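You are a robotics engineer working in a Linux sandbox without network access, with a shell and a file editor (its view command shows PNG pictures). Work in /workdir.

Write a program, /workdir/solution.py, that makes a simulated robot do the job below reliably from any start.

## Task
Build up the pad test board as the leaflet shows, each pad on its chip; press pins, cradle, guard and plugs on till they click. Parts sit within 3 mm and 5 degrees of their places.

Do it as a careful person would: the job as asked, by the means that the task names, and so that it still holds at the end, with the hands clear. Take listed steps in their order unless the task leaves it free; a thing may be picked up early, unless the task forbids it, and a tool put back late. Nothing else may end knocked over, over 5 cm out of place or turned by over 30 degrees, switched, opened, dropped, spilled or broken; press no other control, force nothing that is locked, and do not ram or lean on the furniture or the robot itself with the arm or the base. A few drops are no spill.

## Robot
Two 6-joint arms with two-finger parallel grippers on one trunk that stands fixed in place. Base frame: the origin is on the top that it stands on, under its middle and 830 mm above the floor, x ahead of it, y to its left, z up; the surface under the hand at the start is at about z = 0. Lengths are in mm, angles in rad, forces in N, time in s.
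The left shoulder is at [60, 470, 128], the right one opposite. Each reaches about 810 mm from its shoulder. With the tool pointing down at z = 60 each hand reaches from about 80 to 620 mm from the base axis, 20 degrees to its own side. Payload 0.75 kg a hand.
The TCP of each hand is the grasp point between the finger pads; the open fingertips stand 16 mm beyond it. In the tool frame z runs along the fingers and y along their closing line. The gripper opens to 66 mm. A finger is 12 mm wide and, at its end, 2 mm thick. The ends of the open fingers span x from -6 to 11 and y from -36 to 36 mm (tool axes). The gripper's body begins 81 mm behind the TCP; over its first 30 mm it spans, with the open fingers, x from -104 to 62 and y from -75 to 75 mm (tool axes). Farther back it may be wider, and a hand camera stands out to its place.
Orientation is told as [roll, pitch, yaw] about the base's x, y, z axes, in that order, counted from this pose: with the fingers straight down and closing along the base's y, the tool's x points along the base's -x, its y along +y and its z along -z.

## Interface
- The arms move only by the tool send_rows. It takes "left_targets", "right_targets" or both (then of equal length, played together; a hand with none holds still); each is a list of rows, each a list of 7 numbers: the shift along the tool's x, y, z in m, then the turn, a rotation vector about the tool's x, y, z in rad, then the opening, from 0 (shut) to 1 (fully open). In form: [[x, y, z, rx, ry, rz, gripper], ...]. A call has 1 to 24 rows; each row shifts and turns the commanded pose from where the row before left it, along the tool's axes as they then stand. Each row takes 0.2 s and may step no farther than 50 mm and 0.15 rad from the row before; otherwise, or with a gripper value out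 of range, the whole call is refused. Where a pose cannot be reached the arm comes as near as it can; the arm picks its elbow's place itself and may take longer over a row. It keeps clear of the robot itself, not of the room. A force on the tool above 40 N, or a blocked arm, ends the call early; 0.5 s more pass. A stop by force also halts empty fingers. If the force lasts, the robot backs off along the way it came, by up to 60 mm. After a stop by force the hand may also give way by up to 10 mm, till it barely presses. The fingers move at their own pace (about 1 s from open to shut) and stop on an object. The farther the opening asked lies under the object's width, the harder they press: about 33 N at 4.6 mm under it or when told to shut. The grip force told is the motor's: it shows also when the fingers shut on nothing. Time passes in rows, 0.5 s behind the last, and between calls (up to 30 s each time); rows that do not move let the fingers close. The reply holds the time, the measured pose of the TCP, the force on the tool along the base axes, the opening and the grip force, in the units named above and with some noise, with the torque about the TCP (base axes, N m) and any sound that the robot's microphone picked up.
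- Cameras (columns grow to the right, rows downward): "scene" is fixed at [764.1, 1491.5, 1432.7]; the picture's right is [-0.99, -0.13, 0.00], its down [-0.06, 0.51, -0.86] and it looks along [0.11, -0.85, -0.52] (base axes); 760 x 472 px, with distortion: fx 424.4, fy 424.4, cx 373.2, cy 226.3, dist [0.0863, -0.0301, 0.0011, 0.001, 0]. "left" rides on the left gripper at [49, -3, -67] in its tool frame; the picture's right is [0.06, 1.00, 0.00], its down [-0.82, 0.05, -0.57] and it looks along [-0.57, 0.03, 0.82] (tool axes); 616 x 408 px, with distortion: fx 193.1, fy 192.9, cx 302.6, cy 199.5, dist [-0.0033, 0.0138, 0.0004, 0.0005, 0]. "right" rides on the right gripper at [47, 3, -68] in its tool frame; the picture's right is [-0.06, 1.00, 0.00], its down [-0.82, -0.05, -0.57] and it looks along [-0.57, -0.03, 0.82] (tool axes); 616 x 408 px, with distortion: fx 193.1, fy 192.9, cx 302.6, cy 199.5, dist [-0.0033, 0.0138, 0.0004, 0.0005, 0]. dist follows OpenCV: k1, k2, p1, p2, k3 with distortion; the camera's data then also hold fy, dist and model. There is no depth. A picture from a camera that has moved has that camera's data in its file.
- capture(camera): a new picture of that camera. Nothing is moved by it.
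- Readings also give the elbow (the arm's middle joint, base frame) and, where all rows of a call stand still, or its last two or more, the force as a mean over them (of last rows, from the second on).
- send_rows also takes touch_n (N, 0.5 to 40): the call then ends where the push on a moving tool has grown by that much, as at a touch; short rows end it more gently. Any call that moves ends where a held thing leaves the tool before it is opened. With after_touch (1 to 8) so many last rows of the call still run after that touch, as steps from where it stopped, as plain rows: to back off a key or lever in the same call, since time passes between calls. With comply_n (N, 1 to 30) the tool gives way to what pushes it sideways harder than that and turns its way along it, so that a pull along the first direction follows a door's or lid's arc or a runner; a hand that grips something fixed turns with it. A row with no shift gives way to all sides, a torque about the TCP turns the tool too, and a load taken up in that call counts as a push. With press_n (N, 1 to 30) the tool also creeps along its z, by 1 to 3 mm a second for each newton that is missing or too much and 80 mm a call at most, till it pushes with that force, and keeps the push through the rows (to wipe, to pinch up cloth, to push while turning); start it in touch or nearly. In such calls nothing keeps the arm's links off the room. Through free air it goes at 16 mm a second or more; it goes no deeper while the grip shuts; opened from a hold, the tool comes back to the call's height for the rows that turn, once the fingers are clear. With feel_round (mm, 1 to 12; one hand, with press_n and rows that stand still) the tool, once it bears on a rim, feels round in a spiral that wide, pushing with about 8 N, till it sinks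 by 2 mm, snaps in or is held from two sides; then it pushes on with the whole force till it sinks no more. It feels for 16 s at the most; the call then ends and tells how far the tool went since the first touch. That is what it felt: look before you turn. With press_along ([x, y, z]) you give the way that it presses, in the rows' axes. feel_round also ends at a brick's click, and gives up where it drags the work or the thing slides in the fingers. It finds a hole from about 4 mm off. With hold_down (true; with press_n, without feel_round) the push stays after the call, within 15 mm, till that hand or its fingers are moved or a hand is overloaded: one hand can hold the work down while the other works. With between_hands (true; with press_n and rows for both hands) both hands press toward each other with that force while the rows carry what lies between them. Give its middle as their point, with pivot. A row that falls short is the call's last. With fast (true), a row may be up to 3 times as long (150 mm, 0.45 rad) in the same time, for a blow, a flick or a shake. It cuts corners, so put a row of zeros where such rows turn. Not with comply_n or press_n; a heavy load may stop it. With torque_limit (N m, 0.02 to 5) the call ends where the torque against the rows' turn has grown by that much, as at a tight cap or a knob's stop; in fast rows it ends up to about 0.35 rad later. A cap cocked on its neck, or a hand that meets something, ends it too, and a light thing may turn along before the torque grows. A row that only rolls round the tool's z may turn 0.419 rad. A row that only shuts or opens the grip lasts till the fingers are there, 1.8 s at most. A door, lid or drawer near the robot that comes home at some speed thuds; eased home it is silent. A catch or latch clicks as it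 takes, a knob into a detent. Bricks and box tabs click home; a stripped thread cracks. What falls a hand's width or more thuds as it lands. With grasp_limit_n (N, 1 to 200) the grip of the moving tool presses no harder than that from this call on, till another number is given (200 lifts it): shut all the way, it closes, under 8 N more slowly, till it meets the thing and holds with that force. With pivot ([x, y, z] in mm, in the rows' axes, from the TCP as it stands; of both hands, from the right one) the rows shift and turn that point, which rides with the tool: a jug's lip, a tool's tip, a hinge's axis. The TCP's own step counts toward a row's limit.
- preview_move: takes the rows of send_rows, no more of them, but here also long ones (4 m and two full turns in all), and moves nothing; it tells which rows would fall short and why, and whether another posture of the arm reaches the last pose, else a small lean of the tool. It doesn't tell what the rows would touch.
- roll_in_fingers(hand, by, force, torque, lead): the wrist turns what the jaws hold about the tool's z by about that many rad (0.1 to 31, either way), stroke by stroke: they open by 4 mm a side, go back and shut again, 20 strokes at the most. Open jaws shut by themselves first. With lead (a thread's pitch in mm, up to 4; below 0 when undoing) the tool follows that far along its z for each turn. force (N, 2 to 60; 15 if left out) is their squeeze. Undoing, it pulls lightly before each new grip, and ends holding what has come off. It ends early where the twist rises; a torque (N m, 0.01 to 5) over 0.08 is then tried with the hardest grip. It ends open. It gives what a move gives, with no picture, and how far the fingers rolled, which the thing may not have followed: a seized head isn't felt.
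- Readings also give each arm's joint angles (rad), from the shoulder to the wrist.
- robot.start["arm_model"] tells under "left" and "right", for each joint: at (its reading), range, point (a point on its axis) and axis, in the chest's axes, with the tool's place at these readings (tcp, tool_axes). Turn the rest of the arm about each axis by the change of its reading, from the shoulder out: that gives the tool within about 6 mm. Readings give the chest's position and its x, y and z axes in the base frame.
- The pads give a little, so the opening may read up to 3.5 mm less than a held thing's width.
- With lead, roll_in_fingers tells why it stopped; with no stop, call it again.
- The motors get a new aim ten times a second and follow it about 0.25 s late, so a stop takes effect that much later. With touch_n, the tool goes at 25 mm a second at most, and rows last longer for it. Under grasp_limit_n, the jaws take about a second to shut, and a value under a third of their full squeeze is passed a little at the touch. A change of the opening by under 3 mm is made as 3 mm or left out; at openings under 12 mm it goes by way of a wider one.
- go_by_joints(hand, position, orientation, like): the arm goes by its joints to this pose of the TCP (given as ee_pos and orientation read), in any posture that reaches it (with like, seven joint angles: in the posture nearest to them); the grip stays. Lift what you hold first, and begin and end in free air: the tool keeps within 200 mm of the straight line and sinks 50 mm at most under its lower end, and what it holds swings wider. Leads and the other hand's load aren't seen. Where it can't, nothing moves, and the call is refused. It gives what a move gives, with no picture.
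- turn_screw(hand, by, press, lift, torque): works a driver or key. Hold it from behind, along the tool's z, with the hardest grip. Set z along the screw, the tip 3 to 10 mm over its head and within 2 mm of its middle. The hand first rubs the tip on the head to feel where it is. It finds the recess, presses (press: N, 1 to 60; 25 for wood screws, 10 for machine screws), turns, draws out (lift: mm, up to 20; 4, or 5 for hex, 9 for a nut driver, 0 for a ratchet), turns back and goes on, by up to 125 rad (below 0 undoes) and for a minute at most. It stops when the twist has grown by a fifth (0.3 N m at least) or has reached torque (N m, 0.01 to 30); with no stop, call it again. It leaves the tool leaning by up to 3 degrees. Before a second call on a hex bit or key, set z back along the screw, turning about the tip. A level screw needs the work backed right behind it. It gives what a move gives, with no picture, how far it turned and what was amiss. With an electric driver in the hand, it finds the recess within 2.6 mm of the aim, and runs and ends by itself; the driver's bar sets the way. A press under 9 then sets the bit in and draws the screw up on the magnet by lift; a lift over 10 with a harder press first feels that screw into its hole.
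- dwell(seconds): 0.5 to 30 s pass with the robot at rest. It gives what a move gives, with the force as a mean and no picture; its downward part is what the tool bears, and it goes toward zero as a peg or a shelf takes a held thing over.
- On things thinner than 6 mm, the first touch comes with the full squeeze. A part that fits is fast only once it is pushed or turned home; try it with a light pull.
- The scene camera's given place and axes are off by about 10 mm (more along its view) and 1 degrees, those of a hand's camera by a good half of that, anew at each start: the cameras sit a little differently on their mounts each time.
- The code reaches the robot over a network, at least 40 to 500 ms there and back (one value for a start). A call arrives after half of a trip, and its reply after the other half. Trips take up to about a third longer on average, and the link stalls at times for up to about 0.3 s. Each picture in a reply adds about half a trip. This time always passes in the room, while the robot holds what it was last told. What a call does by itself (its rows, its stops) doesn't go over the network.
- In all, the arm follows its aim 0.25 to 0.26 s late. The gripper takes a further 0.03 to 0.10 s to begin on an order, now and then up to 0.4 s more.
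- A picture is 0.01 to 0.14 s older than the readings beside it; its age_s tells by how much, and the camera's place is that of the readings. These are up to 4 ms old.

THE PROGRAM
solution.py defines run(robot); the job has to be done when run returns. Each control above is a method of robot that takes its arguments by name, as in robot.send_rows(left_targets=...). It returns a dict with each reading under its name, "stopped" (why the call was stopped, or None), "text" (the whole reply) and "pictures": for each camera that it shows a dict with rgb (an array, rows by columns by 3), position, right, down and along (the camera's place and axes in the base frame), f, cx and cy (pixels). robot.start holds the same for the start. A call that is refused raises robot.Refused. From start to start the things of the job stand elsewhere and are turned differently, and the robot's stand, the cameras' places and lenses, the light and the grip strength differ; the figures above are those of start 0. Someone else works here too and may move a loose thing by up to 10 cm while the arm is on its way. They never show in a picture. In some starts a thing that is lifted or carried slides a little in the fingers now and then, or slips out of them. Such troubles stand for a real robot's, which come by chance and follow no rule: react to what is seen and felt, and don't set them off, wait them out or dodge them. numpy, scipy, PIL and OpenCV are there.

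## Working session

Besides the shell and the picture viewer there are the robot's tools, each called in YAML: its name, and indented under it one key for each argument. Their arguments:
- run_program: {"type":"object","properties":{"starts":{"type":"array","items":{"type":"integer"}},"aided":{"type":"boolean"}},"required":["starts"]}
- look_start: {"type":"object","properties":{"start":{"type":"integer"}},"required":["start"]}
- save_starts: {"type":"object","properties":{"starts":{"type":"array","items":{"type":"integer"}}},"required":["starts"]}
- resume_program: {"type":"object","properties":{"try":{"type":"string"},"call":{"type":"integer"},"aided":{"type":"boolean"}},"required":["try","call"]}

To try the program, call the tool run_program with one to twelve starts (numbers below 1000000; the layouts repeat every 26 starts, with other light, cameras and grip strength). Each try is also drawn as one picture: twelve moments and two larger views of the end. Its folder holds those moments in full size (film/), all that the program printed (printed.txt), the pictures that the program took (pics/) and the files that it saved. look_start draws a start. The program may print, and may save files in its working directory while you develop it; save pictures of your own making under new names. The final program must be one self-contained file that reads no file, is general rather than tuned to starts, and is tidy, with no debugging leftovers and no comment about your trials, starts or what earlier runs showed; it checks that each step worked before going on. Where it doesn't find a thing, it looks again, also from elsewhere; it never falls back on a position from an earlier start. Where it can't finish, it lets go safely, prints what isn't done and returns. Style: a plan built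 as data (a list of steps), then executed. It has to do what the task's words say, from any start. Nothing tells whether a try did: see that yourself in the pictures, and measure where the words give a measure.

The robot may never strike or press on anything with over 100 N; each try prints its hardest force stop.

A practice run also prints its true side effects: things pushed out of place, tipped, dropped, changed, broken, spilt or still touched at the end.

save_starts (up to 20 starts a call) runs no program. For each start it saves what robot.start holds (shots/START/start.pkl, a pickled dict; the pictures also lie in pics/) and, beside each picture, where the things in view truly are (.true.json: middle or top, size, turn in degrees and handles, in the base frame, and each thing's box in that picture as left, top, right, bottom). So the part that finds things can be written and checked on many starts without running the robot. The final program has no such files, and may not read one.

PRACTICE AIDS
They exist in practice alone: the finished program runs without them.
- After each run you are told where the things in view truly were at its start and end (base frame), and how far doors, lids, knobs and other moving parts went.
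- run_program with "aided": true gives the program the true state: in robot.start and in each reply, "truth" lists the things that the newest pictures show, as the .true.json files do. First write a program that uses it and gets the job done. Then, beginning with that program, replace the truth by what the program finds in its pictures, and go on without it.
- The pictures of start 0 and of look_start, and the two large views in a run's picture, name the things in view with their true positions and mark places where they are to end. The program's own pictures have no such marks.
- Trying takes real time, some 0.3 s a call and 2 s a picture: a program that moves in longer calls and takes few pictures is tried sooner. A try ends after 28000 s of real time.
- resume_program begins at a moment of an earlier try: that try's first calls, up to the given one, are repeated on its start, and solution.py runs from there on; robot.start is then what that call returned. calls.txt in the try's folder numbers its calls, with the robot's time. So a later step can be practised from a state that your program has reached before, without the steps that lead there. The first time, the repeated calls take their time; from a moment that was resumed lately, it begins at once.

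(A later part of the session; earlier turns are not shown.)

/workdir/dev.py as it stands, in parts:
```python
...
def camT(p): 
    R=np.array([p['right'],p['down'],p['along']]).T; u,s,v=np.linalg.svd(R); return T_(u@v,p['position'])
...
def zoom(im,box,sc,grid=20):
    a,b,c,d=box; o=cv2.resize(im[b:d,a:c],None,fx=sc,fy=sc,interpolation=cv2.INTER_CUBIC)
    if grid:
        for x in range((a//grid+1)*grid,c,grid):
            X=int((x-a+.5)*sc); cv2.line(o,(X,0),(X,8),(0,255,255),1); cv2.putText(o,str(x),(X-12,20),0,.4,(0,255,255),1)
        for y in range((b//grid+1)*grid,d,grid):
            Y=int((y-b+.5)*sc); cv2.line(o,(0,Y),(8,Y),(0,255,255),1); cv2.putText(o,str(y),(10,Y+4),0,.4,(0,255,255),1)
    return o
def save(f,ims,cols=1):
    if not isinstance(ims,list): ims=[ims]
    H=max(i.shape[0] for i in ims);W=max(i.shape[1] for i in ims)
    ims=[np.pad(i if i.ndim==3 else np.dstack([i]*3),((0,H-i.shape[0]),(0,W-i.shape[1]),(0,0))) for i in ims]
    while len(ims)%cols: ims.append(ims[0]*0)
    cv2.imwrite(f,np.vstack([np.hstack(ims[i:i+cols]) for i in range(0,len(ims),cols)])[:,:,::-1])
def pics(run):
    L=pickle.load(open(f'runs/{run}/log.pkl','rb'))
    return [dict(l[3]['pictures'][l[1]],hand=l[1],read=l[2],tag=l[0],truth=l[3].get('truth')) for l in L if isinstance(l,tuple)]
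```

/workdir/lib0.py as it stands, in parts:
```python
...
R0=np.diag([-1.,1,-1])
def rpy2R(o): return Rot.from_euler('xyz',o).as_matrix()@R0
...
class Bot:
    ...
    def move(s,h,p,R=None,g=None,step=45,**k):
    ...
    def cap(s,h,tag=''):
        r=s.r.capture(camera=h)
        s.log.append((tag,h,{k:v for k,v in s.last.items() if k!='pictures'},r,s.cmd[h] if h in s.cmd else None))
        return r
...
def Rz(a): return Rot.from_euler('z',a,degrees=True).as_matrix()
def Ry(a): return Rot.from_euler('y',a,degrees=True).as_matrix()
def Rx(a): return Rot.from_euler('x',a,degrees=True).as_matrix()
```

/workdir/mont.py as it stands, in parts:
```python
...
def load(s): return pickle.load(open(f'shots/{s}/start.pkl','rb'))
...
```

```bash
mkdir -p /workdir/src; cd /workdir; cat > src/a_geom.py <<'E'
import time
from collections import namedtuple

import cv2
import numpy as np
from scipy import ndimage
from scipy.optimize import least_squares
from scipy.spatial.transform import Rotation

# ---------------------------------------------------------------- geometry
# Lengths are in mm. A pose is a 4 x 4 matrix, a twist is a shift and a rotation vector.

UP = np.array([0.0, 0.0, 1.0])
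DOWNWARD = np.diag([-1.0, 1.0, -1.0])
DEG = np.pi / 180
norm = np.linalg.norm


def unit(v):
    return v / np.maximum(norm(v, axis=-1, keepdims=True), 1e-12)


def pose(rotation=np.eye(3), position=(0, 0, 0)):
    result = np.eye(4)
    result[:3, :3], result[:3, 3] = rotation, position
    return result


def shift(x=0.0, y=0.0, z=0.0):
    return pose(position=(x, y, z))


def rotvec(vector):
    return cv2.Rodrigues(np.array(vector, float))[0]


def turn(axis, angle):
    return pose(rotvec(np.eye(3)["xyz".index(axis)] * angle))


def inverse(t):
    return pose(t[:3, :3].T, -t[:3, :3].T @ t[:3, 3])


def from_twist(twist):
    return pose(rotvec(twist[3:6]), twist[:3])


def to_twist(t):
    return np.r_[t[:3, 3], Rotation.from_matrix(t[:3, :3]).as_rotvec()]


def apply(t, points):
    return np.asarray(points, float) @ t[:3, :3].T + t[:3, 3]


def heading(t):
    return np.arctan2(t[1, 0], t[0, 0])


def flat(x, y, z, yaw):
    return shift(x, y, z) @ turn("z", yaw)


def wrap(angle):
    return (angle + np.pi) % (2 * np.pi) - np.pi


def spread(millimetres, degrees):
    """Standard deviations of a twist; each argument is one number or one for each axis."""
    return np.r_[np.ones(3) * millimetres, np.ones(3) * degrees * DEG]
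E
cat > src/c_shape.py <<'E'


# ---------------------------------------------------------------- shapes

class Shape:
    """A part: boxes and upright rods that hide what lies behind them, and edges that show."""

    def __init__(self, pitch):
        self.pitch = pitch
        self.boxes, self.rods, self.sides = np.zeros((0, 2, 3)), np.zeros((0, 5)), []
        self.points, self.tangents = np.zeros((0, 3)), np.zeros((0, 3))

    def _add(self, points, tangents):
        self.points = np.vstack([self.points, points])
        self.tangents = np.vstack([self.tangents, tangents])
        return self

    def _along(self, a, b):
        a, b = np.array(a, float), np.array(b, float)
        count = max(1, int(norm(b - a) / self.pitch))
        share = (np.arange(count)[:, None] + 0.7) / (count + 0.4)
        return a + share * (b - a), np.tile(unit(b - a), (count, 1))

    def line(self, a, b):
        return self._add(*self._along(a, b))

    def frame(self, x, y, length, width, z):
        corners = [(x + i * length / 2, y + j * width / 2, z)
                   for i, j in ((-1, -1), (1, -1), (1, 1), (-1, 1))]
        for k in range(4):
            self.line(corners[k - 1], corners[k])
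        return self

    def ring(self, x, y, diameter, z):
        count = max(10, int(np.pi * diameter / self.pitch))
        angle = np.arange(count) * 2 * np.pi / count
        radial = np.c_[np.cos(angle), np.sin(angle), 0 * angle]
        return self._add(radial * diameter / 2 + (x, y, z), np.cross(UP, radial))

    def box(self, x, y, length, width, bottom, top, edges="top foot corners"):
        solid = [(x - length / 2, y - width / 2, bottom), (x + length / 2, y + width / 2, top)]
        self.boxes = np.vstack([self.boxes, [solid]])
        if "top" in edges:
            self.frame(x, y, length, width, top)
        if "foot" in edges:
            self.frame(x, y, length, width, bottom)
        if "corners" in edges:
            for i in (x - length / 2, x + length / 2):
                for j in (y - width / 2, y + width / 2):
                    self.line((i, j, bottom), (i, j, top))
        return self

    def rod(self, x, y, diameter, bottom, top, edges="top foot sides"):
        self.rods = np.vstack([self.rods, (x, y, diameter / 2, bottom, top)])
        if "top" in edges:
            self.ring(x, y, diameter, top)
        if "foot" in edges:
            self.ring(x, y, diameter, bottom)
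        if "sides" in edges:
            self.sides.append((self._along((x, y, bottom), (x, y, top))[0], diameter / 2))
        return self

    def hides(self, eye, points, slack=0.25):
        """Which of the points lie behind a solid, seen from eye (both in the part's frame)."""
        rays = points - eye
        rays = np.where(np.abs(rays) < 1e-9, 1e-9, rays)[:, None]
        low = (self.boxes[:, 0] + slack - eye) / rays
        high = (self.boxes[:, 1] - slack - eye) / rays
        enter, leave = np.minimum(low, high).max(2), np.maximum(low, high).min(2)
        hidden = ((enter < leave) & (enter < 1) & (leave > 0)).any(1)
        offset = eye[:2] - self.rods[:, :2]
        a, b = (rays[..., :2] ** 2).sum(2), (rays[..., :2] * offset).sum(2)
        square = b * b - a * ((offset ** 2).sum(1) - (self.rods[:, 2] - slack) ** 2)
        root = np.sqrt(np.maximum(square, 0))
        low = (self.rods[:, 3] + slack - eye[2]) / rays[..., 2]
        high = (self.rods[:, 4] - slack - eye[2]) / rays[..., 2]
        enter = np.maximum((-b - root) / a, np.minimum(low, high))
        leave = np.minimum((-b + root) / a, np.maximum(low, high))
        return hidden | ((square > 0) & (enter < leave) & (enter < 1) & (leave > 0)).any(1)

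    def edges(self, eye):
        """All edge points and their directions, with the rods' outlines as seen from eye."""
        points, tangents = [self.points], [self.tangents]
        for axis, radius in self.sides:
            toward = (eye - axis[0]) * (1, 1, 0)
            cosine = min(radius / max(norm(toward), 1e-6), 1.0)
            toward = unit(toward)
            for sign in (-1, 1):
                radial = cosine * toward + sign * np.sqrt(1 - cosine ** 2) * np.cross(UP, toward)
                points.append(axis + radius * radial)
                tangents.append(np.tile(sign * UP, (len(axis), 1)))
        return np.vstack(points), np.vstack(tangents)

    def outline(self, eye):
        points, tangents = self.edges(eye)
        seen = ~self.hides(eye, points)
        return points[seen], tangents[seen]
E
cat > src/d_shot.py <<'E'


# ---------------------------------------------------------------- pictures

Fit = namedtuple("Fit", "pose score count information")


class Shot:
    """One picture of a hand camera, with the camera's pose in the base frame."""

    def __init__(self, picture, camera):
        self.rgb, self.camera = np.ascontiguousarray(picture["rgb"]), camera
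        self.focal = np.array([picture["f"], picture.get("fy", picture["f"])])
        self.centre = np.array([picture["cx"], picture["cy"]])
        self.distortion = np.array(picture.get("dist", np.zeros(5)), float)
        self.smooth = cv2.GaussianBlur(self.rgb.astype(np.float32), (0, 0), 0.6)
        self.tone = np.log(self.smooth + 25)
        self.free = np.ones(self.rgb.shape[:2], bool)
        self.blockers = []

    def pixels(self, points):
        """Where points given in the camera's frame show."""
        k1, k2, p1, p2 = self.distortion[:4]
        depth = np.maximum(points[..., 2], 1e-3)
        x, y = np.clip(points[..., 0] / depth, -3, 3), np.clip(points[..., 1] / depth, -3, 3)
        r2 = x * x + y * y
        gain = 1 + k1 * r2 + k2 * r2 * r2
        bent = np.stack([x * gain + 2 * p1 * x * y + p2 * (r2 + 2 * x * x),
                         y * gain + p1 * (r2 + 2 * y * y) + 2 * p2 * x * y], -1)
        return bent * self.focal + self.centre

    def project(self, points):
        return self.pixels(apply(inverse(self.camera), points))

    def rays(self, pixels):
        """The directions, in the camera's frame, in which pixels look."""
        pixels = np.asarray(pixels, float)
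        rays = np.concatenate([(pixels - self.centre) / self.focal, pixels[..., :1] * 0 + 1], -1)
        for _ in range(12):
            rays[..., :2] += 0.8 * (pixels - self.pixels(rays)) / self.focal
        return rays

    def shows(self, pixels, margin=3):
        height, width = self.free.shape
        column, row = np.rint(pixels[..., 0]).astype(int), np.rint(pixels[..., 1]).astype(int)
        inside = (column >= margin) & (column < width - margin)
        inside &= (row >= margin) & (row < height - margin)
        return inside & self.free[np.clip(row, 0, height - 1), np.clip(column, 0, width - 1)]

    @staticmethod
    def sample(image, pixels):
        grid = pixels.astype(np.float32).reshape(-1, pixels.shape[-2], 2)
        values = cv2.remap(image, grid, None, cv2.INTER_LINEAR, borderMode=cv2.BORDER_REPLICATE)
        return values.reshape(pixels.shape[:-1] + image.shape[2:])

    def normals(self, to_camera, points, tangents):
        pixels = self.pixels(apply(to_camera, points))
        along = unit(self.pixels(apply(to_camera, points + 0.1 * tangents)) - pixels)
        return pixels, np.stack([-along[..., 1], along[..., 0]], -1)

    def outline(self, shape, where):
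        """The edge points of a part at this pose that the picture can show, and their directions."""
        to_camera = inverse(self.camera) @ where
        points, tangents = shape.outline(inverse(to_camera)[:3, 3])
        seen = self.shows(self.pixels(apply(to_camera, points)))
        for other, place in self.blockers:
            back = inverse(place)
            seen &= ~other.hides(apply(back, self.camera[:3, 3]), apply(back @ where, points), -0.7)
        return points[seen], tangents[seen]

    def crossings(self, pixels, normals, reach):
        """For each pixel: how far along its normal the nearest clear edge lies, and how clear."""
        steps = np.arange(-reach - 1.5, reach + 1.6, 0.5)
        line = pixels[:, None] + normals[:, None] * steps[:, None]
        beside = normals[:, None, ::-1] * (1, -1)
        profile = sum(self.sample(self.tone, line + k * beside) for k in (-1, 0, 1)) / 3
        slope = norm(profile[:, 3:] - profile[:, :-3], axis=2) / 2.6
        steps = steps[:-3] + 0.75
        before, middle, after = slope[:, :-2], slope[:, 1:-1], slope[:, 2:]
        peak = (middle >= before) & (middle > after)
        merit = peak * np.minimum(middle, 0.25) ** 0.7 * np.exp(-0.7 * (steps[1:-1] / reach) ** 2)
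        index = np.arange(len(pixels)), merit.argmax(1)
        bend = np.maximum(2 * middle[index] - before[index] - after[index], 1e-6)
        offset = steps[1:-1][index[1]] + 0.25 * np.clip((after[index] - before[index]) / bend, -1, 1)
        return offset, middle[index] * peak[index]


def fit_shape(shots, shape, guess, sigma, reaches=(6, 4, 2.5, 1.5), start=None):
    """The pose near guess (sigma: how near, as a twist) where the shape's edges meet the pictures'."""
    where = guess if start is None else start
    nudges = [from_twist(step) for step in np.diag([0.01] * 3 + [1e-4] * 3)]
    prior = np.diag(1 / np.square(sigma))
    for reach in reaches:
        slopes, offsets, clear = [], [], []
        for shot in shots:
            points, tangents = shot.outline(shape, where)
            if len(points) < 3:
                continue
            to_camera = inverse(shot.camera) @ where
            pixels, normals = shot.normals(to_camera, points, tangents)
            offset, strength = shot.crossings(pixels, normals, reach)
            moved = [((shot.pixels(apply(to_camera @ nudge, points)) - pixels) * normals).sum(1)
                     for nudge in nudges]
            slopes.append(np.array(moved).T / ([0.01] * 3 + [1e-4] * 3))
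            offsets.append(offset)
            clear.append(np.clip((strength - 0.015) / 0.05, 0, 1))
        if not slopes:
            return Fit(where, 0.0, 0, np.zeros((6, 6)))
        slope, offset, clear = np.vstack(slopes), np.concatenate(offsets), np.concatenate(clear)
        drift, step = to_twist(inverse(guess) @ where), np.zeros(6)
        for scale in (1.0, 0.6, 0.4, 0.3, 0.3):
            miss = offset - slope @ step
            weight = clear / (1 + (miss / max(scale * reach, 0.6)) ** 2) ** 2
            information = slope.T @ (slope * weight[:, None])
            step = np.linalg.solve(information + prior, slope.T @ (weight * offset) - prior @ drift)
        where = where @ from_twist(step)
    agree = clear * np.exp(-0.5 * ((offset - slope @ step) / 0.7) ** 2)
    return Fit(where, float(agree.mean()), len(agree), information)
E
cat > devlib.py <<'E'
import glob,os
_src=''.join(open(f).read() for f in sorted(glob.glob('/workdir/src/*.py')))
exec(compile(_src,'SRC','exec'))
import pickle
from dev import zoom,save,pics,camT
def draw(shot,items,sc=3,box=None,grid=0):
    px=[shot.project(apply(w,shot.outline(s,w)[0])) for s,w in items]
    if box is None:
        a=np.vstack(px); 
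        if len(a)==0: a=np.array([[0,0],[616,408]])
        box=(max(0,int(a[:,0].min())-15),max(0,int(a[:,1].min())-15),min(616,int(a[:,0].max())+15),min(408,int(a[:,1].max())+15))
    o=zoom(shot.rgb,box,sc,grid)
    for p in px:
        for u,v in p: cv2.circle(o,(int(((u-box[0]+.5)*sc-.5)*8),int(((v-box[1]+.5)*sc-.5)*8)),8,(255,0,255),-1,cv2.LINE_AA,3)
    return o
def fit_params(make,par,free,views,reaches=(4,3,2,1.5,1.5),sigma=None,verbose=True):
    """views: list of [shot,pose]; joint fit of params and per-view poses"""
    par=dict(par)
    for reach in reaches:
        base=make(par); alts=[make({**par,k:par[k]+1e-3}) for k in free]
        J=[];O=[];W=[]; n=len(free)+6*len(views)
        for i,(shot,w) in enumerate(views):
            tc=inverse(shot.camera)@w; eye=inverse(tc)[:3,3]
            pts,tan=base.edges(eye); ok=~base.hides(eye,pts)&shot.shows(shot.pixels(apply(tc,pts)))
            px,nr=shot.normals(tc,pts[ok],tan[ok]); off,st=shot.crossings(px,nr,reach)
            j=np.zeros((ok.sum(),n))
            for k,a in enumerate(alts):
                q=a.edges(eye)[0]
                if len(q)!=len(pts): continue
                j[:,k]=((shot.pixels(apply(tc,q[ok]))-px)*nr).sum(1)/1e-3
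            for k,s in enumerate(np.eye(6)*1e-4): j[:,len(free)+6*i+k]=((shot.pixels(apply(tc@from_twist(s),pts[ok]))-px)*nr).sum(1)/1e-4
            J.append(j);O.append(off);W.append(np.clip((st-.015)/.05,0,1))
        J=np.vstack(J);O=np.concatenate(O);W=np.concatenate(W); x=np.zeros(n)
        D=np.diag(np.r_[np.ones(len(free))*.3,np.tile(1/np.square(spread(30,10) if sigma is None else sigma),len(views))])
        for s in(1,.6,.4,.3,.3):
            w=W/(1+((O-J@x)/max(s*reach,.5))**2)**2; H=J.T@(J*w[:,None])+D; x=np.linalg.solve(H,J.T@(w*O))
        for k,name in enumerate(free): par[name]+=x[k]
        for i,v in enumerate(views): v[1]=v[1]@from_twist(x[len(free)+6*i:][:6])
    sd=np.sqrt(np.diag(np.linalg.inv(H)))*.5
    if verbose: print(' '.join(f'{k}={par[k]:.2f}({sd[i]:.2f})' for i,k in enumerate(free)), 'score',(W*np.exp(-.5*((O-J@x)/.7)**2)).mean())
    return par
E
cat > t2.py <<'E'
from devlib import *
P=pics('005_start2')
def make(p):
    s=Shape(2.5)
    s.box(0,0,200,116,0,p['h'])
    s.frame(0,0,p['pl'],p['pw'],p['pz'])
    for x,k in zip((-1,0,1),('c1','c2','c3')): s.box(x*p['cx'],p['cy'],p['cs'],p['cs'],p['pz'],p[k])
    for i in(-1,1):
        for j in(-1,1):
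            s.rod(i*p['sx'],p['cy']+j*p['sy'],p['sd'],p['pz'],p['sz']); s.ring(i*p['sx'],p['cy']+j*p['sy'],p['sh'],p['sz'])
        s.rod(i*p['gx'],p['cy'],p['gd'],p['pz'],38,'sides')
    for x in(-1,0,1): s.rod(x*p['tx'],p['ty'],p['td'],p['pz'],p['tz']); s.ring(x*p['tx'],p['ty'],p['th'],p['tz'])
    return s
par=dict(h=16,pl=183,pw=102,pz=17.6,cx=36.2,cy=12,cs=26.3,c1=23,c2=25,c3=21,sx=67,sy=18.5,sd=10.3,sh=4.5,sz=28,gx=75,gd=5,tx=40.5,ty=-40,td=16.2,th=5,tz=29.6)
TB=flat(240,20,0,-90*DEG)
corr=from_twist([-10,-8,10,*(np.array([-.9,.5,-7.3])*DEG)])
views=[]
for i in(0,1,2,3,21,12):
    s=Shot(P[i],camT(P[i])@(corr if P[i]['hand']=='left' else np.eye(4)))
    s.free=ndimage.binary_erosion(~ndimage.binary_opening(s.smooth.max(2)<32,iterations=3),iterations=3)
    best=None; rng=np.random.default_rng(0)
    for k in range(60):
        g=TB@from_twist(rng.normal(size=6)*spread(5,1.5)*(k>0))
        f=fit_shape([s],make(par),g,spread(20,5),(10,8,6,4,3,2,1.5))
        if best is None or f.score>best.score: best=f
    print(i,best.score,best.count); views.append([s,best.pose])
par=fit_params(make,par,list(par),views)
pickle.dump([(v[0].camera,v[1]) for v in views],open('v/boardviews.pkl','wb'))
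save('v/a.png',[draw(s,[(make(par),w)],3) for s,w in [views[2],views[3],views[4]]],1)
E
time python3 t2.py
```

```text
0 0.8077754638303558 1092
1 0.7488645465373285 855
2 0.6873945534988453 674
3 0.7857258466414052 715
21 0.667895756233588 880
12 0.4165966193745906 1142
h=16.26(0.27) pl=181.54(0.09) pw=100.64(0.06) pz=18.15(0.26) cx=36.51(0.03) cy=12.23(0.04) cs=26.41(0.04) c1=23.75(0.27) c2=25.75(0.27) c3=21.74(0.27) sx=66.81(0.05) sy=18.27(0.03) sd=10.70(0.04) sh=3.68(0.09) sz=29.49(0.26) gx=75.06(0.08) gd=5.84(0.07) tx=40.57(0.05) ty=-39.46(0.04) td=16.46(0.04) th=4.12(0.09) tz=30.15(0.27) score 0.7338716908529035
real	0m13.846s
user	0m14.363s
sys	0m0.104s
```

View /workdir/v/a.png

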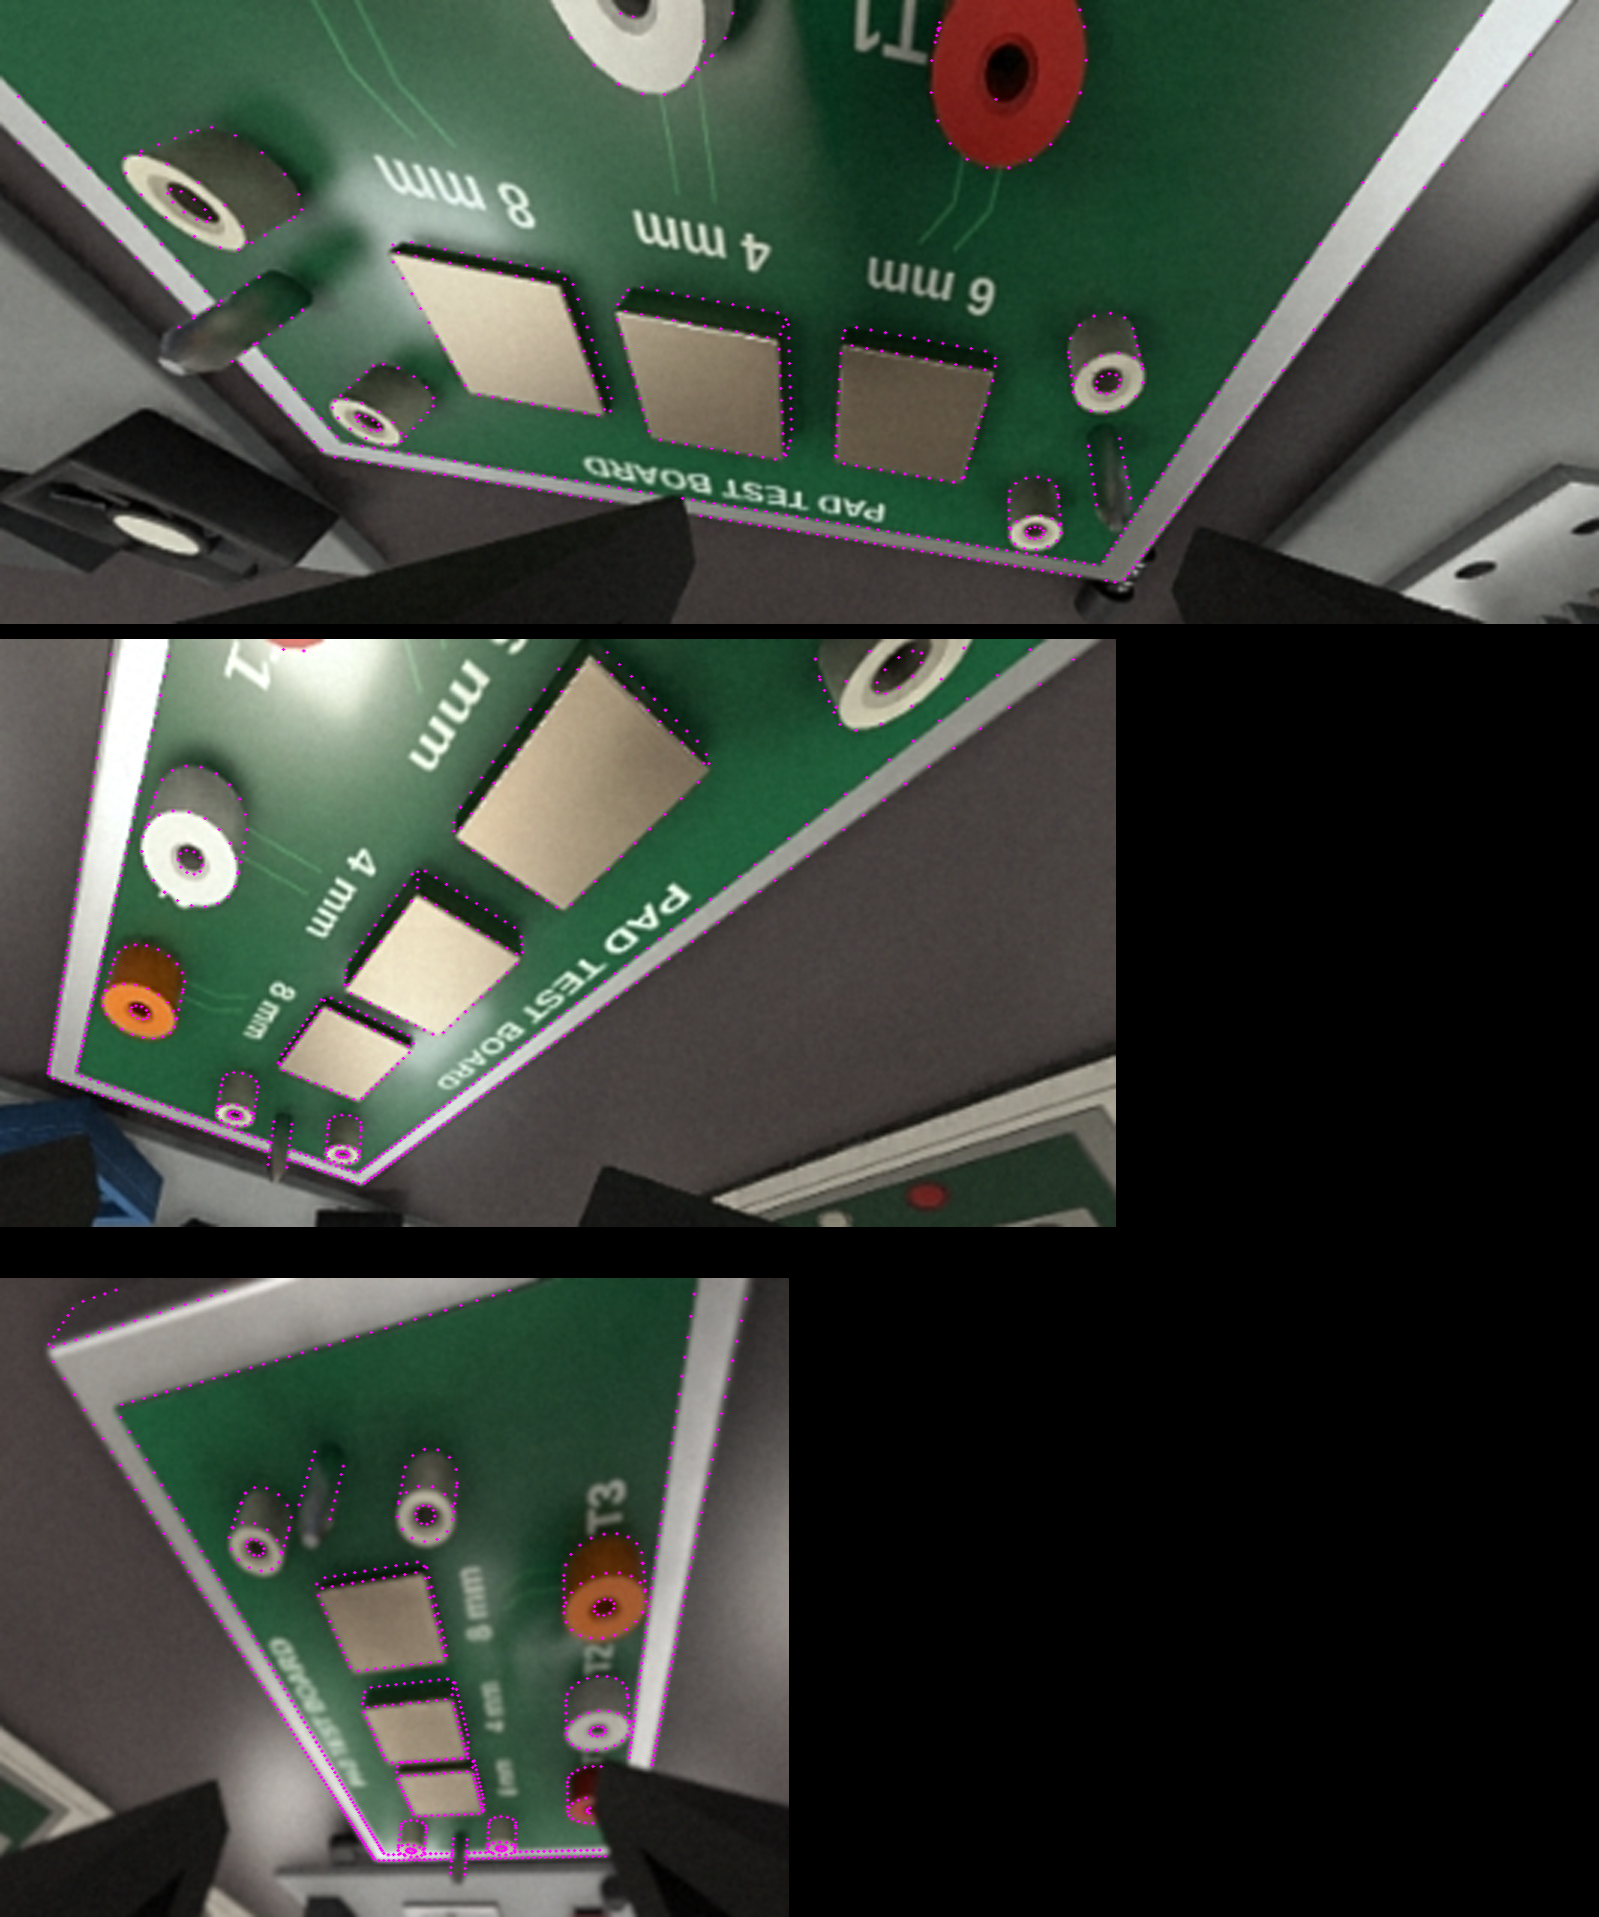

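```bash
cd /workdir; python3 - <<'E'
s=open('src/d_shot.py').read()
s=s.replace("        self.tone = np.log(self.smooth + 25)\n","")
s=s.replace("self.sample(self.tone, line","self.sample(self.smooth, line")
s=s.replace("slope = norm(profile[:, 3:] - profile[:, :-3], axis=2) / 2.6\n","slope = norm(profile[:, 3:] - profile[:, :-3], axis=2) / 2.6\n        level = (profile[:, 3:] + profile[:, :-3])[:, 1:-1].mean(2) / 2 + 25\n")
s=s.replace("merit = peak * np.minimum(middle, 0.25) ** 0.7 * np.exp(-0.7 * (steps[1:-1] / reach) ** 2)","strength = peak * middle / level\n        merit = np.minimum(strength, 0.25) ** 0.7 * np.exp(-0.7 * (steps[1:-1] / reach) ** 2)")
s=s.replace("return offset, middle[index] * peak[index]","return offset, strength[index]")
open('src/d_shot.py','w').write(s)
E
cat > src/b_kin.py <<'E'


# ---------------------------------------------------------------- arm kinematics

JOINTS = [0, 1, 3, 4, 5, 6]


def spin(axis, angles):
    """Rotation matrices about the y or z axis for an array of angles."""
    cos, sin = np.cos(angles), np.sin(angles)
    result = np.zeros(np.shape(angles) + (3, 3))
    i, j, k = (0, 1, 2) if axis == "z" else (2, 0, 1)
    result[..., i, i], result[..., j, j], result[..., k, k] = cos, cos, 1
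    result[..., j, i], result[..., i, j] = sin, -sin
    return result


class Linkage:
    """The geometry of one arm: turret, shoulder, elbow and a wrist whose three axes meet."""

    def __init__(self, model, chest):
        points, angles = np.array(model["point"]), np.array(model["at"])
        self.side = np.sign(model["axis"][0][2])
        self.shoulder = points[1] + (0, 0, chest[2])
        self.limits = np.array(model["range"])[JOINTS]
        self.upper, self.fore = norm(points[3] - points[1]), norm(points[5] - points[3])
        self.hand = norm(np.array(model["tcp"]) - points[5])
        outward = (np.cos(angles[0]), self.side * np.sin(angles[0]), 0)
        self.crook = np.arctan2((points[3] - points[1]) @ outward, points[3, 2] - points[1, 2]) - angles[1]

    def chain(self, q):
        """Elbow, wrist, tool pose and the six joint axes for joint angles q (..., 6)."""
        q = np.asarray(q, float)
        turret = spin("z", self.side * q[..., 0])
        elbow = self.shoulder + self.upper * (turret @ spin("y", q[..., 1] + self.crook))[..., 2]
        fore = turret @ spin("y", q[..., 1] + q[..., 2]) @ spin("z", self.side * q[..., 3])
        wrist = elbow + self.fore * fore[..., 2]
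        tool = np.zeros(q.shape[:-1] + (4, 4))
        tool[..., :3, :3] = fore @ spin("y", q[..., 4]) @ spin("z", self.side * q[..., 5])
        tool[..., :3, 3], tool[..., 3, 3] = wrist + self.hand * tool[..., :3, 2], 1
        axes = [self.side * turret[..., 2], turret[..., 1], turret[..., 1],
                self.side * fore[..., 2], fore[..., 1], self.side * tool[..., :3, 2]]
        return elbow, wrist, tool, np.stack(axes, -2)

    def forward(self, q):
        return self.chain(q)[2]

    def levers(self, q, point):
        """How a point that rides with the hand moves with each joint, and the joints' axes."""
        elbow, wrist, _, axes = self.chain(q)
        shoulder = np.broadcast_to(self.shoulder, elbow.shape)
        pivots = np.stack([shoulder, shoulder, elbow, wrist, wrist, wrist], -2)
        return np.cross(axes, np.asarray(point)[..., None, :] - pivots), axes

    def solve(self, tool):
        """Joint angles (elbow up, wrist bent forward) for tool poses, and the wrist's distance."""
        reach = tool[..., :3, 3] - self.hand * tool[..., :3, 2] - self.shoulder
        distance, outward = norm(reach, axis=-1), norm(reach[..., :2], axis=-1)
        azimuth = np.arctan2(reach[..., 1], reach[..., 0])
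        cosine = (distance ** 2 - self.upper ** 2 - self.fore ** 2) / (2 * self.upper * self.fore)
        bend = np.arccos(np.clip(cosine, -1, 1))
        lean = np.arctan2(outward, reach[..., 2])
        lean = lean - np.arctan2(self.fore * np.sin(bend), self.upper + self.fore * np.cos(bend))
        rest = np.swapaxes(spin("z", azimuth) @ spin("y", lean + bend), -1, -2) @ tool[..., :3, :3]
        q = np.stack([self.side * azimuth, lean - self.crook, bend + self.crook,
                      self.side * np.arctan2(rest[..., 1, 2], rest[..., 0, 2]),
                      np.arccos(np.clip(rest[..., 2, 2], -1, 1)),
                      self.side * np.arctan2(rest[..., 2, 1], -rest[..., 2, 0])], -1)
        return q, distance
E
cat > t3.py <<'E'
from devlib import *
from lib0 import rpy2R
L=pickle.load(open('runs/007_start2/log.pkl','rb'))
st=L[0]
for h in('left','right'):
    K=Linkage(st['arm_model'][h],st['chest position']); print(K.upper,K.fore,K.hand,K.crook,K.shoulder)
    for l in L[1:]:
        if l[1]!=h: continue
        r=l[2]; T=pose(rpy2R(r[h+'_orientation']),r[h+'_ee_pos']); q=np.array(r[h+'_joint angles'])[JOINTS]
        p=l[3]['pictures'][h]
        print(to_twist(inverse(K.forward(q))@T).round(3),(K.solve(T)[0]-q).round(4),to_twist(inverse(T)@camT(p)).round(3))
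E
python3 t3.py
cat > e4.py <<'E'
def run(robot):
    b=Bot(robot); rng=np.random.default_rng(1)
    st=robot.start
    tr=[t for t in st['truth'] if t['name']=='pad test board'][0]; B=np.array(tr['centre'])
    calls=[]
    send0=b.send
    def send(**k):
        r=send0(**k); calls.append((k,{a:v for a,v in r.items() if a not in('pictures','truth')})); return r
    b.send=send
    b.move('right',[250,-380,300])
    for h,sg in(('left',1),('right',-1)):
        K=Linkage(st['arm_model'][h],st['chest position']); n=0
        while n<36:
            R=Rz(-sg*55+rng.uniform(-110,110))@Ry(rng.uniform(-50,25))@Rx(rng.uniform(-25,25))@R0
            d=R@unit(np.array([rng.uniform(-.25,.0),rng.uniform(-.7,.7),1]))
            p=B-d*rng.uniform(150,380)-R@np.array([48,0,-67])
            q,dist=K.solve(pose(R,p)); w=p-200*R[:,2]
            if dist>590 or dist<200 or p[2]<130 or abs(q[3])>1.2 or not .4<q[4]<2.1 or abs(q[5])>2.6 or max(p[0],w[0])>380 or min(p[0],w[0])<150 or sg*p[1]<-50: continue
            q0=K.solve(pose(b.cmd[h][1],b.cmd[h][0]))[0]
            if abs(q0[5]-q[5])>2.2: continue
            n+=1
            r=b.move(h,p,R)
            if 'reach' in r['text']: print('REACH',r['text'])
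            r=robot.dwell(seconds=0.5); b.last={**b.last,**r}; calls.append(({},{a:v for a,v in r.items() if a not in('pictures','truth')}))
            b.cap(h,'cal')
            if n%4==0:
                for k in range(6):
                    b.move(h,b.cmd[h][0]+rng.normal(size=3)*rng.choice([2,5,10]),Rot.from_rotvec(rng.normal(size=3)*.02).as_matrix()@b.cmd[h][1])
        b.move(h,[250,sg*380,300],R0)
        for g in(1,.8,.6,.45,.3,.15,0):
            b.move(h,[250,sg*380,300],R0,g=g); r=robot.dwell(seconds=0.5); b.last={**b.last,**r}; b.cap(h,'finger')
        b.move(h,[250,sg*380,300],R0,g=1)
    b.log.insert(0,robot.start)
    b.save(); pickle.dump(calls,open('calls.pkl','wb'))
E
cat src/a_geom.py src/b_kin.py lib0.py e4.py > solution.py
```

```text
305.84337494868186 300.04168043790185 199.7174504143291 0.1958162332137396 [ 60.  470.  128.1]
[-0.226  0.148  0.235  0.001 -0.    -0.001] [-0.0007 -0.0007  0.0017 -0.0001 -0.0016  0.0003] [ 49.743  -2.703 -67.446  -0.489  -0.457   1.465]
[ 0.088 -0.278  0.391 -0.001  0.001  0.001] [ 0.001   0.0007  0.0004 -0.0008  0.0001 -0.0003] [ 46.157  -2.936 -67.779  -0.492  -0.463   1.461]
[-0.397  0.48   0.512  0.    -0.001 -0.002] [-0.0013  0.0002  0.0012  0.0003 -0.0025  0.0006] [ 47.635  -2.017 -68.385  -0.493  -0.464   1.462]
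[-0.318  0.364  0.338 -0.002 -0.    -0.001] [-0.0001  0.0012 -0.001  -0.0019 -0.0001  0.0011] [ 47.825  -1.375 -69.253  -0.493  -0.464   1.458]
[-0.005  0.164  0.52  -0.001  0.001 -0.   ] [ 0.0001  0.0004  0.0014 -0.001   0.     -0.0001] [ 49.311  -2.697 -67.981  -0.489  -0.459   1.461]
305.89158210058673 299.92622426190076 199.71622367749694 0.1960494829007589 [  60.  -470.   128.1]
[ 0.028 -0.007  0.342  0.001  0.     0.002] [ 0.0007  0.0001  0.0011 -0.0009 -0.0001  0.0023] [ 47.251   3.403 -68.806  -0.471  -0.497   1.572]
[-0.28   0.342  0.404 -0.001  0.    -0.   ] [ 0.0001  0.0009  0.0001  0.0005 -0.0012  0.0003] [ 45.394   2.142 -69.087  -0.473  -0.5     1.574]
[ 0.183 -0.462  0.126  0.001  0.001  0.002] [-0.0007 -0.0005  0.0012 -0.0005  0.0002  0.0009] [ 45.674   0.598 -68.51   -0.474  -0.501   1.574]
[-0.034  0.308 -0.02  -0.001 -0.001  0.001] [ 0.0004 -0.0007  0.0012  0.0005 -0.0018  0.0014] [ 45.945   2.125 -68.708  -0.471  -0.5     1.575]
[ 0.031  0.269  0.334 -0.     0.001 -0.   ] [ 0.0005  0.0006  0.0007  0.0008 -0.      0.0003] [ 48.034   2.484 -68.783  -0.468  -0.496   1.574]
```

run_program:
  starts: [2,19,7]
  aided: true

```text
start 2: the program ran to its end; ended at 427 s after 371 calls; force stops 0; side effects: none; picture: runs/008_start2/film.png
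truly, at the start (base frame, mm): pad test board middle [240.0, 20.0, 22.0], turned -90.0 degrees; gap pad middle [200.0, 273.0, 19.0], turned -90.0 degrees; gap pad middle [199.0, 208.0, 18.0], turned -90.0 degrees; gap pad middle [200.0, 338.0, 20.0], turned -90.0 degrees; heat sink middle [277.0, 273.0, 23.0], turned -90.0 degrees; cooling fan middle [272.0, -194.0, 18.0], turned 172.0 degrees; cooling fan middle [328.0, -131.0, 18.0], turned -58.0 degrees; push pin middle [302.0, 125.0, 6.0], turned 89.0 degrees; push pin middle [363.0, 414.0, 6.0], turned -54.0 degrees; push pin middle [153.0, 184.0, 12.0], turned 164.0 degrees; fan cradle middle [178.0, -151.0, 20.0], turned 41.0 degrees; fan guard middle [265.0, -380.0, 15.0], turned 25.0 degrees; sensor plug middle [190.0, -327.0, 14.0], turned 28.0 degrees; sensor plug middle [259.0, -275.0, 14.0], turned 72.0 degrees; sensor plug middle [65.0, -228.0, 7.0], turned -154.0 degrees; test board leaflet middle [523.0, 110.0, 133.0], turned -90.0 degrees
truly, at the end (base frame, mm): pad test board middle [240.0, 20.0, 22.0], turned -90.0 degrees; gap pad middle [200.0, 273.0, 19.0], turned -90.0 degrees; gap pad middle [199.0, 208.0, 18.0], turned -90.0 degrees; gap pad middle [200.0, 338.0, 20.0], turned -90.0 degrees; heat sink middle [277.0, 273.0, 23.0], turned -90.0 degrees; cooling fan middle [272.0, -194.0, 18.0], turned 172.0 degrees; cooling fan middle [328.0, -131.0, 18.0], turned -58.0 degrees; push pin middle [302.0, 125.0, 6.0], turned 89.0 degrees; push pin middle [186.0, 177.0, 14.0], turned 147.0 degrees; push pin middle [363.0, 414.0, 6.0], turned -54.0 degrees; push pin middle [153.0, 184.0, 12.0], turned 164.0 degrees; fan cradle middle [178.0, -151.0, 20.0], turned 41.0 degrees; fan guard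 middle [265.0, -380.0, 15.0], turned 25.0 degrees; sensor plug middle [190.0, -327.0, 14.0], turned 28.0 degrees; sensor plug middle [259.0, -275.0, 14.0], turned 72.0 degrees; sensor plug middle [65.0, -228.0, 7.0], turned -154.0 degrees

start 19: the program ran to its end; ended at 426 s after 371 calls; force stops 0; side effects: none; picture: runs/008_start19/film.png
truly, at the start (base frame, mm): pad test board middle [240.0, 20.0, 22.0], turned -90.0 degrees; gap pad middle [202.0, 276.0, 19.0], turned -85.0 degrees; gap pad middle [208.0, 212.0, 18.0], turned -85.0 degrees; gap pad middle [196.0, 341.0, 20.0], turned -85.0 degrees; heat sink middle [279.0, 283.0, 23.0], turned -85.0 degrees; cooling fan middle [265.0, -162.0, 18.0], turned 114.0 degrees; cooling fan middle [278.0, -230.0, 18.0], turned -92.0 degrees; push pin middle [156.0, 176.0, 6.0], turned -43.0 degrees; push pin middle [163.0, 263.0, 14.0], turned -109.0 degrees; push pin middle [333.0, 257.0, 14.0], turned -91.0 degrees; push pin middle [220.0, 477.0, 6.0], turned 50.0 degrees; fan cradle middle [148.0, -156.0, 18.0], turned -78.0 degrees; fan guard middle [205.0, -313.0, 16.0], turned -90.0 degrees; sensor plug middle [142.0, -265.0, 9.0], turned -115.0 degrees; sensor plug middle [317.0, -115.0, 14.0], turned 51.0 degrees; sensor plug middle [271.0, -365.0, 14.0], turned -100.0 degrees
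truly, at the end (base frame, mm): pad test board middle [240.0, 20.0, 22.0], turned -90.0 degrees; gap pad middle [202.0, 276.0, 19.0], turned -85.0 degrees; gap pad middle [208.0, 212.0, 18.0], turned -85.0 degrees; gap pad middle [196.0, 341.0, 20.0], turned -85.0 degrees; heat sink middle [279.0, 283.0, 23.0], turned -85.0 degrees; cooling fan middle [265.0, -162.0, 18.0], turned 114.0 degrees; cooling fan middle [278.0, -230.0, 18.0], turned -92.0 degrees; push pin middle [156.0, 176.0, 6.0], turned -43.0 degrees; push pin middle [163.0, 263.0, 14.0], turned -109.0 degrees; push pin middle [333.0, 257.0, 14.0], turned -91.0 degrees; push pin middle [220.0, 477.0, 6.0], turned 50.0 degrees; fan cradle middle [148.0, -156.0, 18.0], turned -78.0 degrees; fan guard middle [205.0, -313.0, 16.0], turned -90.0 degrees; sensor plug middle [142.0, -265.0, 9.0], turned -115.0 degrees; sensor plug middle [317.0, -115.0, 14.0], turned 51.0 degrees; sensor plug middle [271.0, -365.0, 14.0], turned -100.0 degrees

start 7: the program ran to its end; ended at 417 s after 371 calls; force stops 0; side effects: none; picture: runs/008_start7/film.png
truly, at the start (base frame, mm): pad test board middle [243.0, 40.0, 22.0], turned -18.0 degrees; heat sink middle [272.0, 270.0, 23.0], turned -90.0 degrees; cooling fan middle [345.0, -109.0, 16.0], turned 75.0 degrees; cooling fan middle [378.0, -357.0, 16.0], turned -90.0 degrees; push pin middle [272.0, 418.0, 6.0], turned -56.0 degrees; push pin middle [255.0, 156.0, 14.0], turned -78.0 degrees; push pin middle [393.0, 358.0, 6.0], turned -19.0 degrees; fan cradle middle [189.0, -185.0, 20.0], turned 6.0 degrees; fan guard middle [141.0, -283.0, 14.0], turned -84.0 degrees; sensor plug middle [199.0, -305.0, 14.0], turned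 -174.0 degrees; sensor plug middle [319.0, -179.0, 14.0], turned -138.0 degrees; sensor plug middle [326.0, -394.0, 6.0], turned -47.0 degrees; test board leaflet middle [513.0, 46.0, 133.0], turned -95.0 degrees; fan board middle [260.0, -245.0, 13.0], turned -90.0 degrees; heat sink board middle [260.0, 270.0, 13.0], turned -90.0 degrees
truly, at the end (base frame, mm): pad test board middle [243.0, 40.0, 22.0], turned -18.0 degrees; gap pad middle [195.0, 270.0, 19.0], turned -90.0 degrees; gap pad middle [195.0, 205.0, 18.0], turned -90.0 degrees; gap pad middle [195.0, 335.0, 20.0], turned -90.0 degrees; heat sink middle [272.0, 270.0, 23.0], turned -90.0 degrees; cooling fan middle [345.0, -109.0, 16.0], turned 75.0 degrees; cooling fan middle [378.0, -357.0, 16.0], turned -90.0 degrees; push pin middle [272.0, 418.0, 6.0], turned -56.0 degrees; push pin middle [255.0, 156.0, 14.0], turned -78.0 degrees; push pin middle [142.0, 267.0, 8.0], turned 156.0 degrees; fan cradle middle [189.0, -185.0, 20.0], turned 6.0 degrees; fan guard middle [141.0, -283.0, 14.0], turned -84.0 degrees; sensor plug middle [199.0, -305.0, 14.0], turned -174.0 degrees; sensor plug middle [319.0, -179.0, 14.0], turned -138.0 degrees; sensor plug middle [326.0, -394.0, 6.0], turned -47.0 degrees; heat sink board middle [260.0, 270.0, 13.0], turned -90.0 degrees
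truly, parts that move: seventh island drawer slides from 0 (shut) to 360 (open) mm: 0 at the start, 0 to 0 on the way, 0 at the end
```

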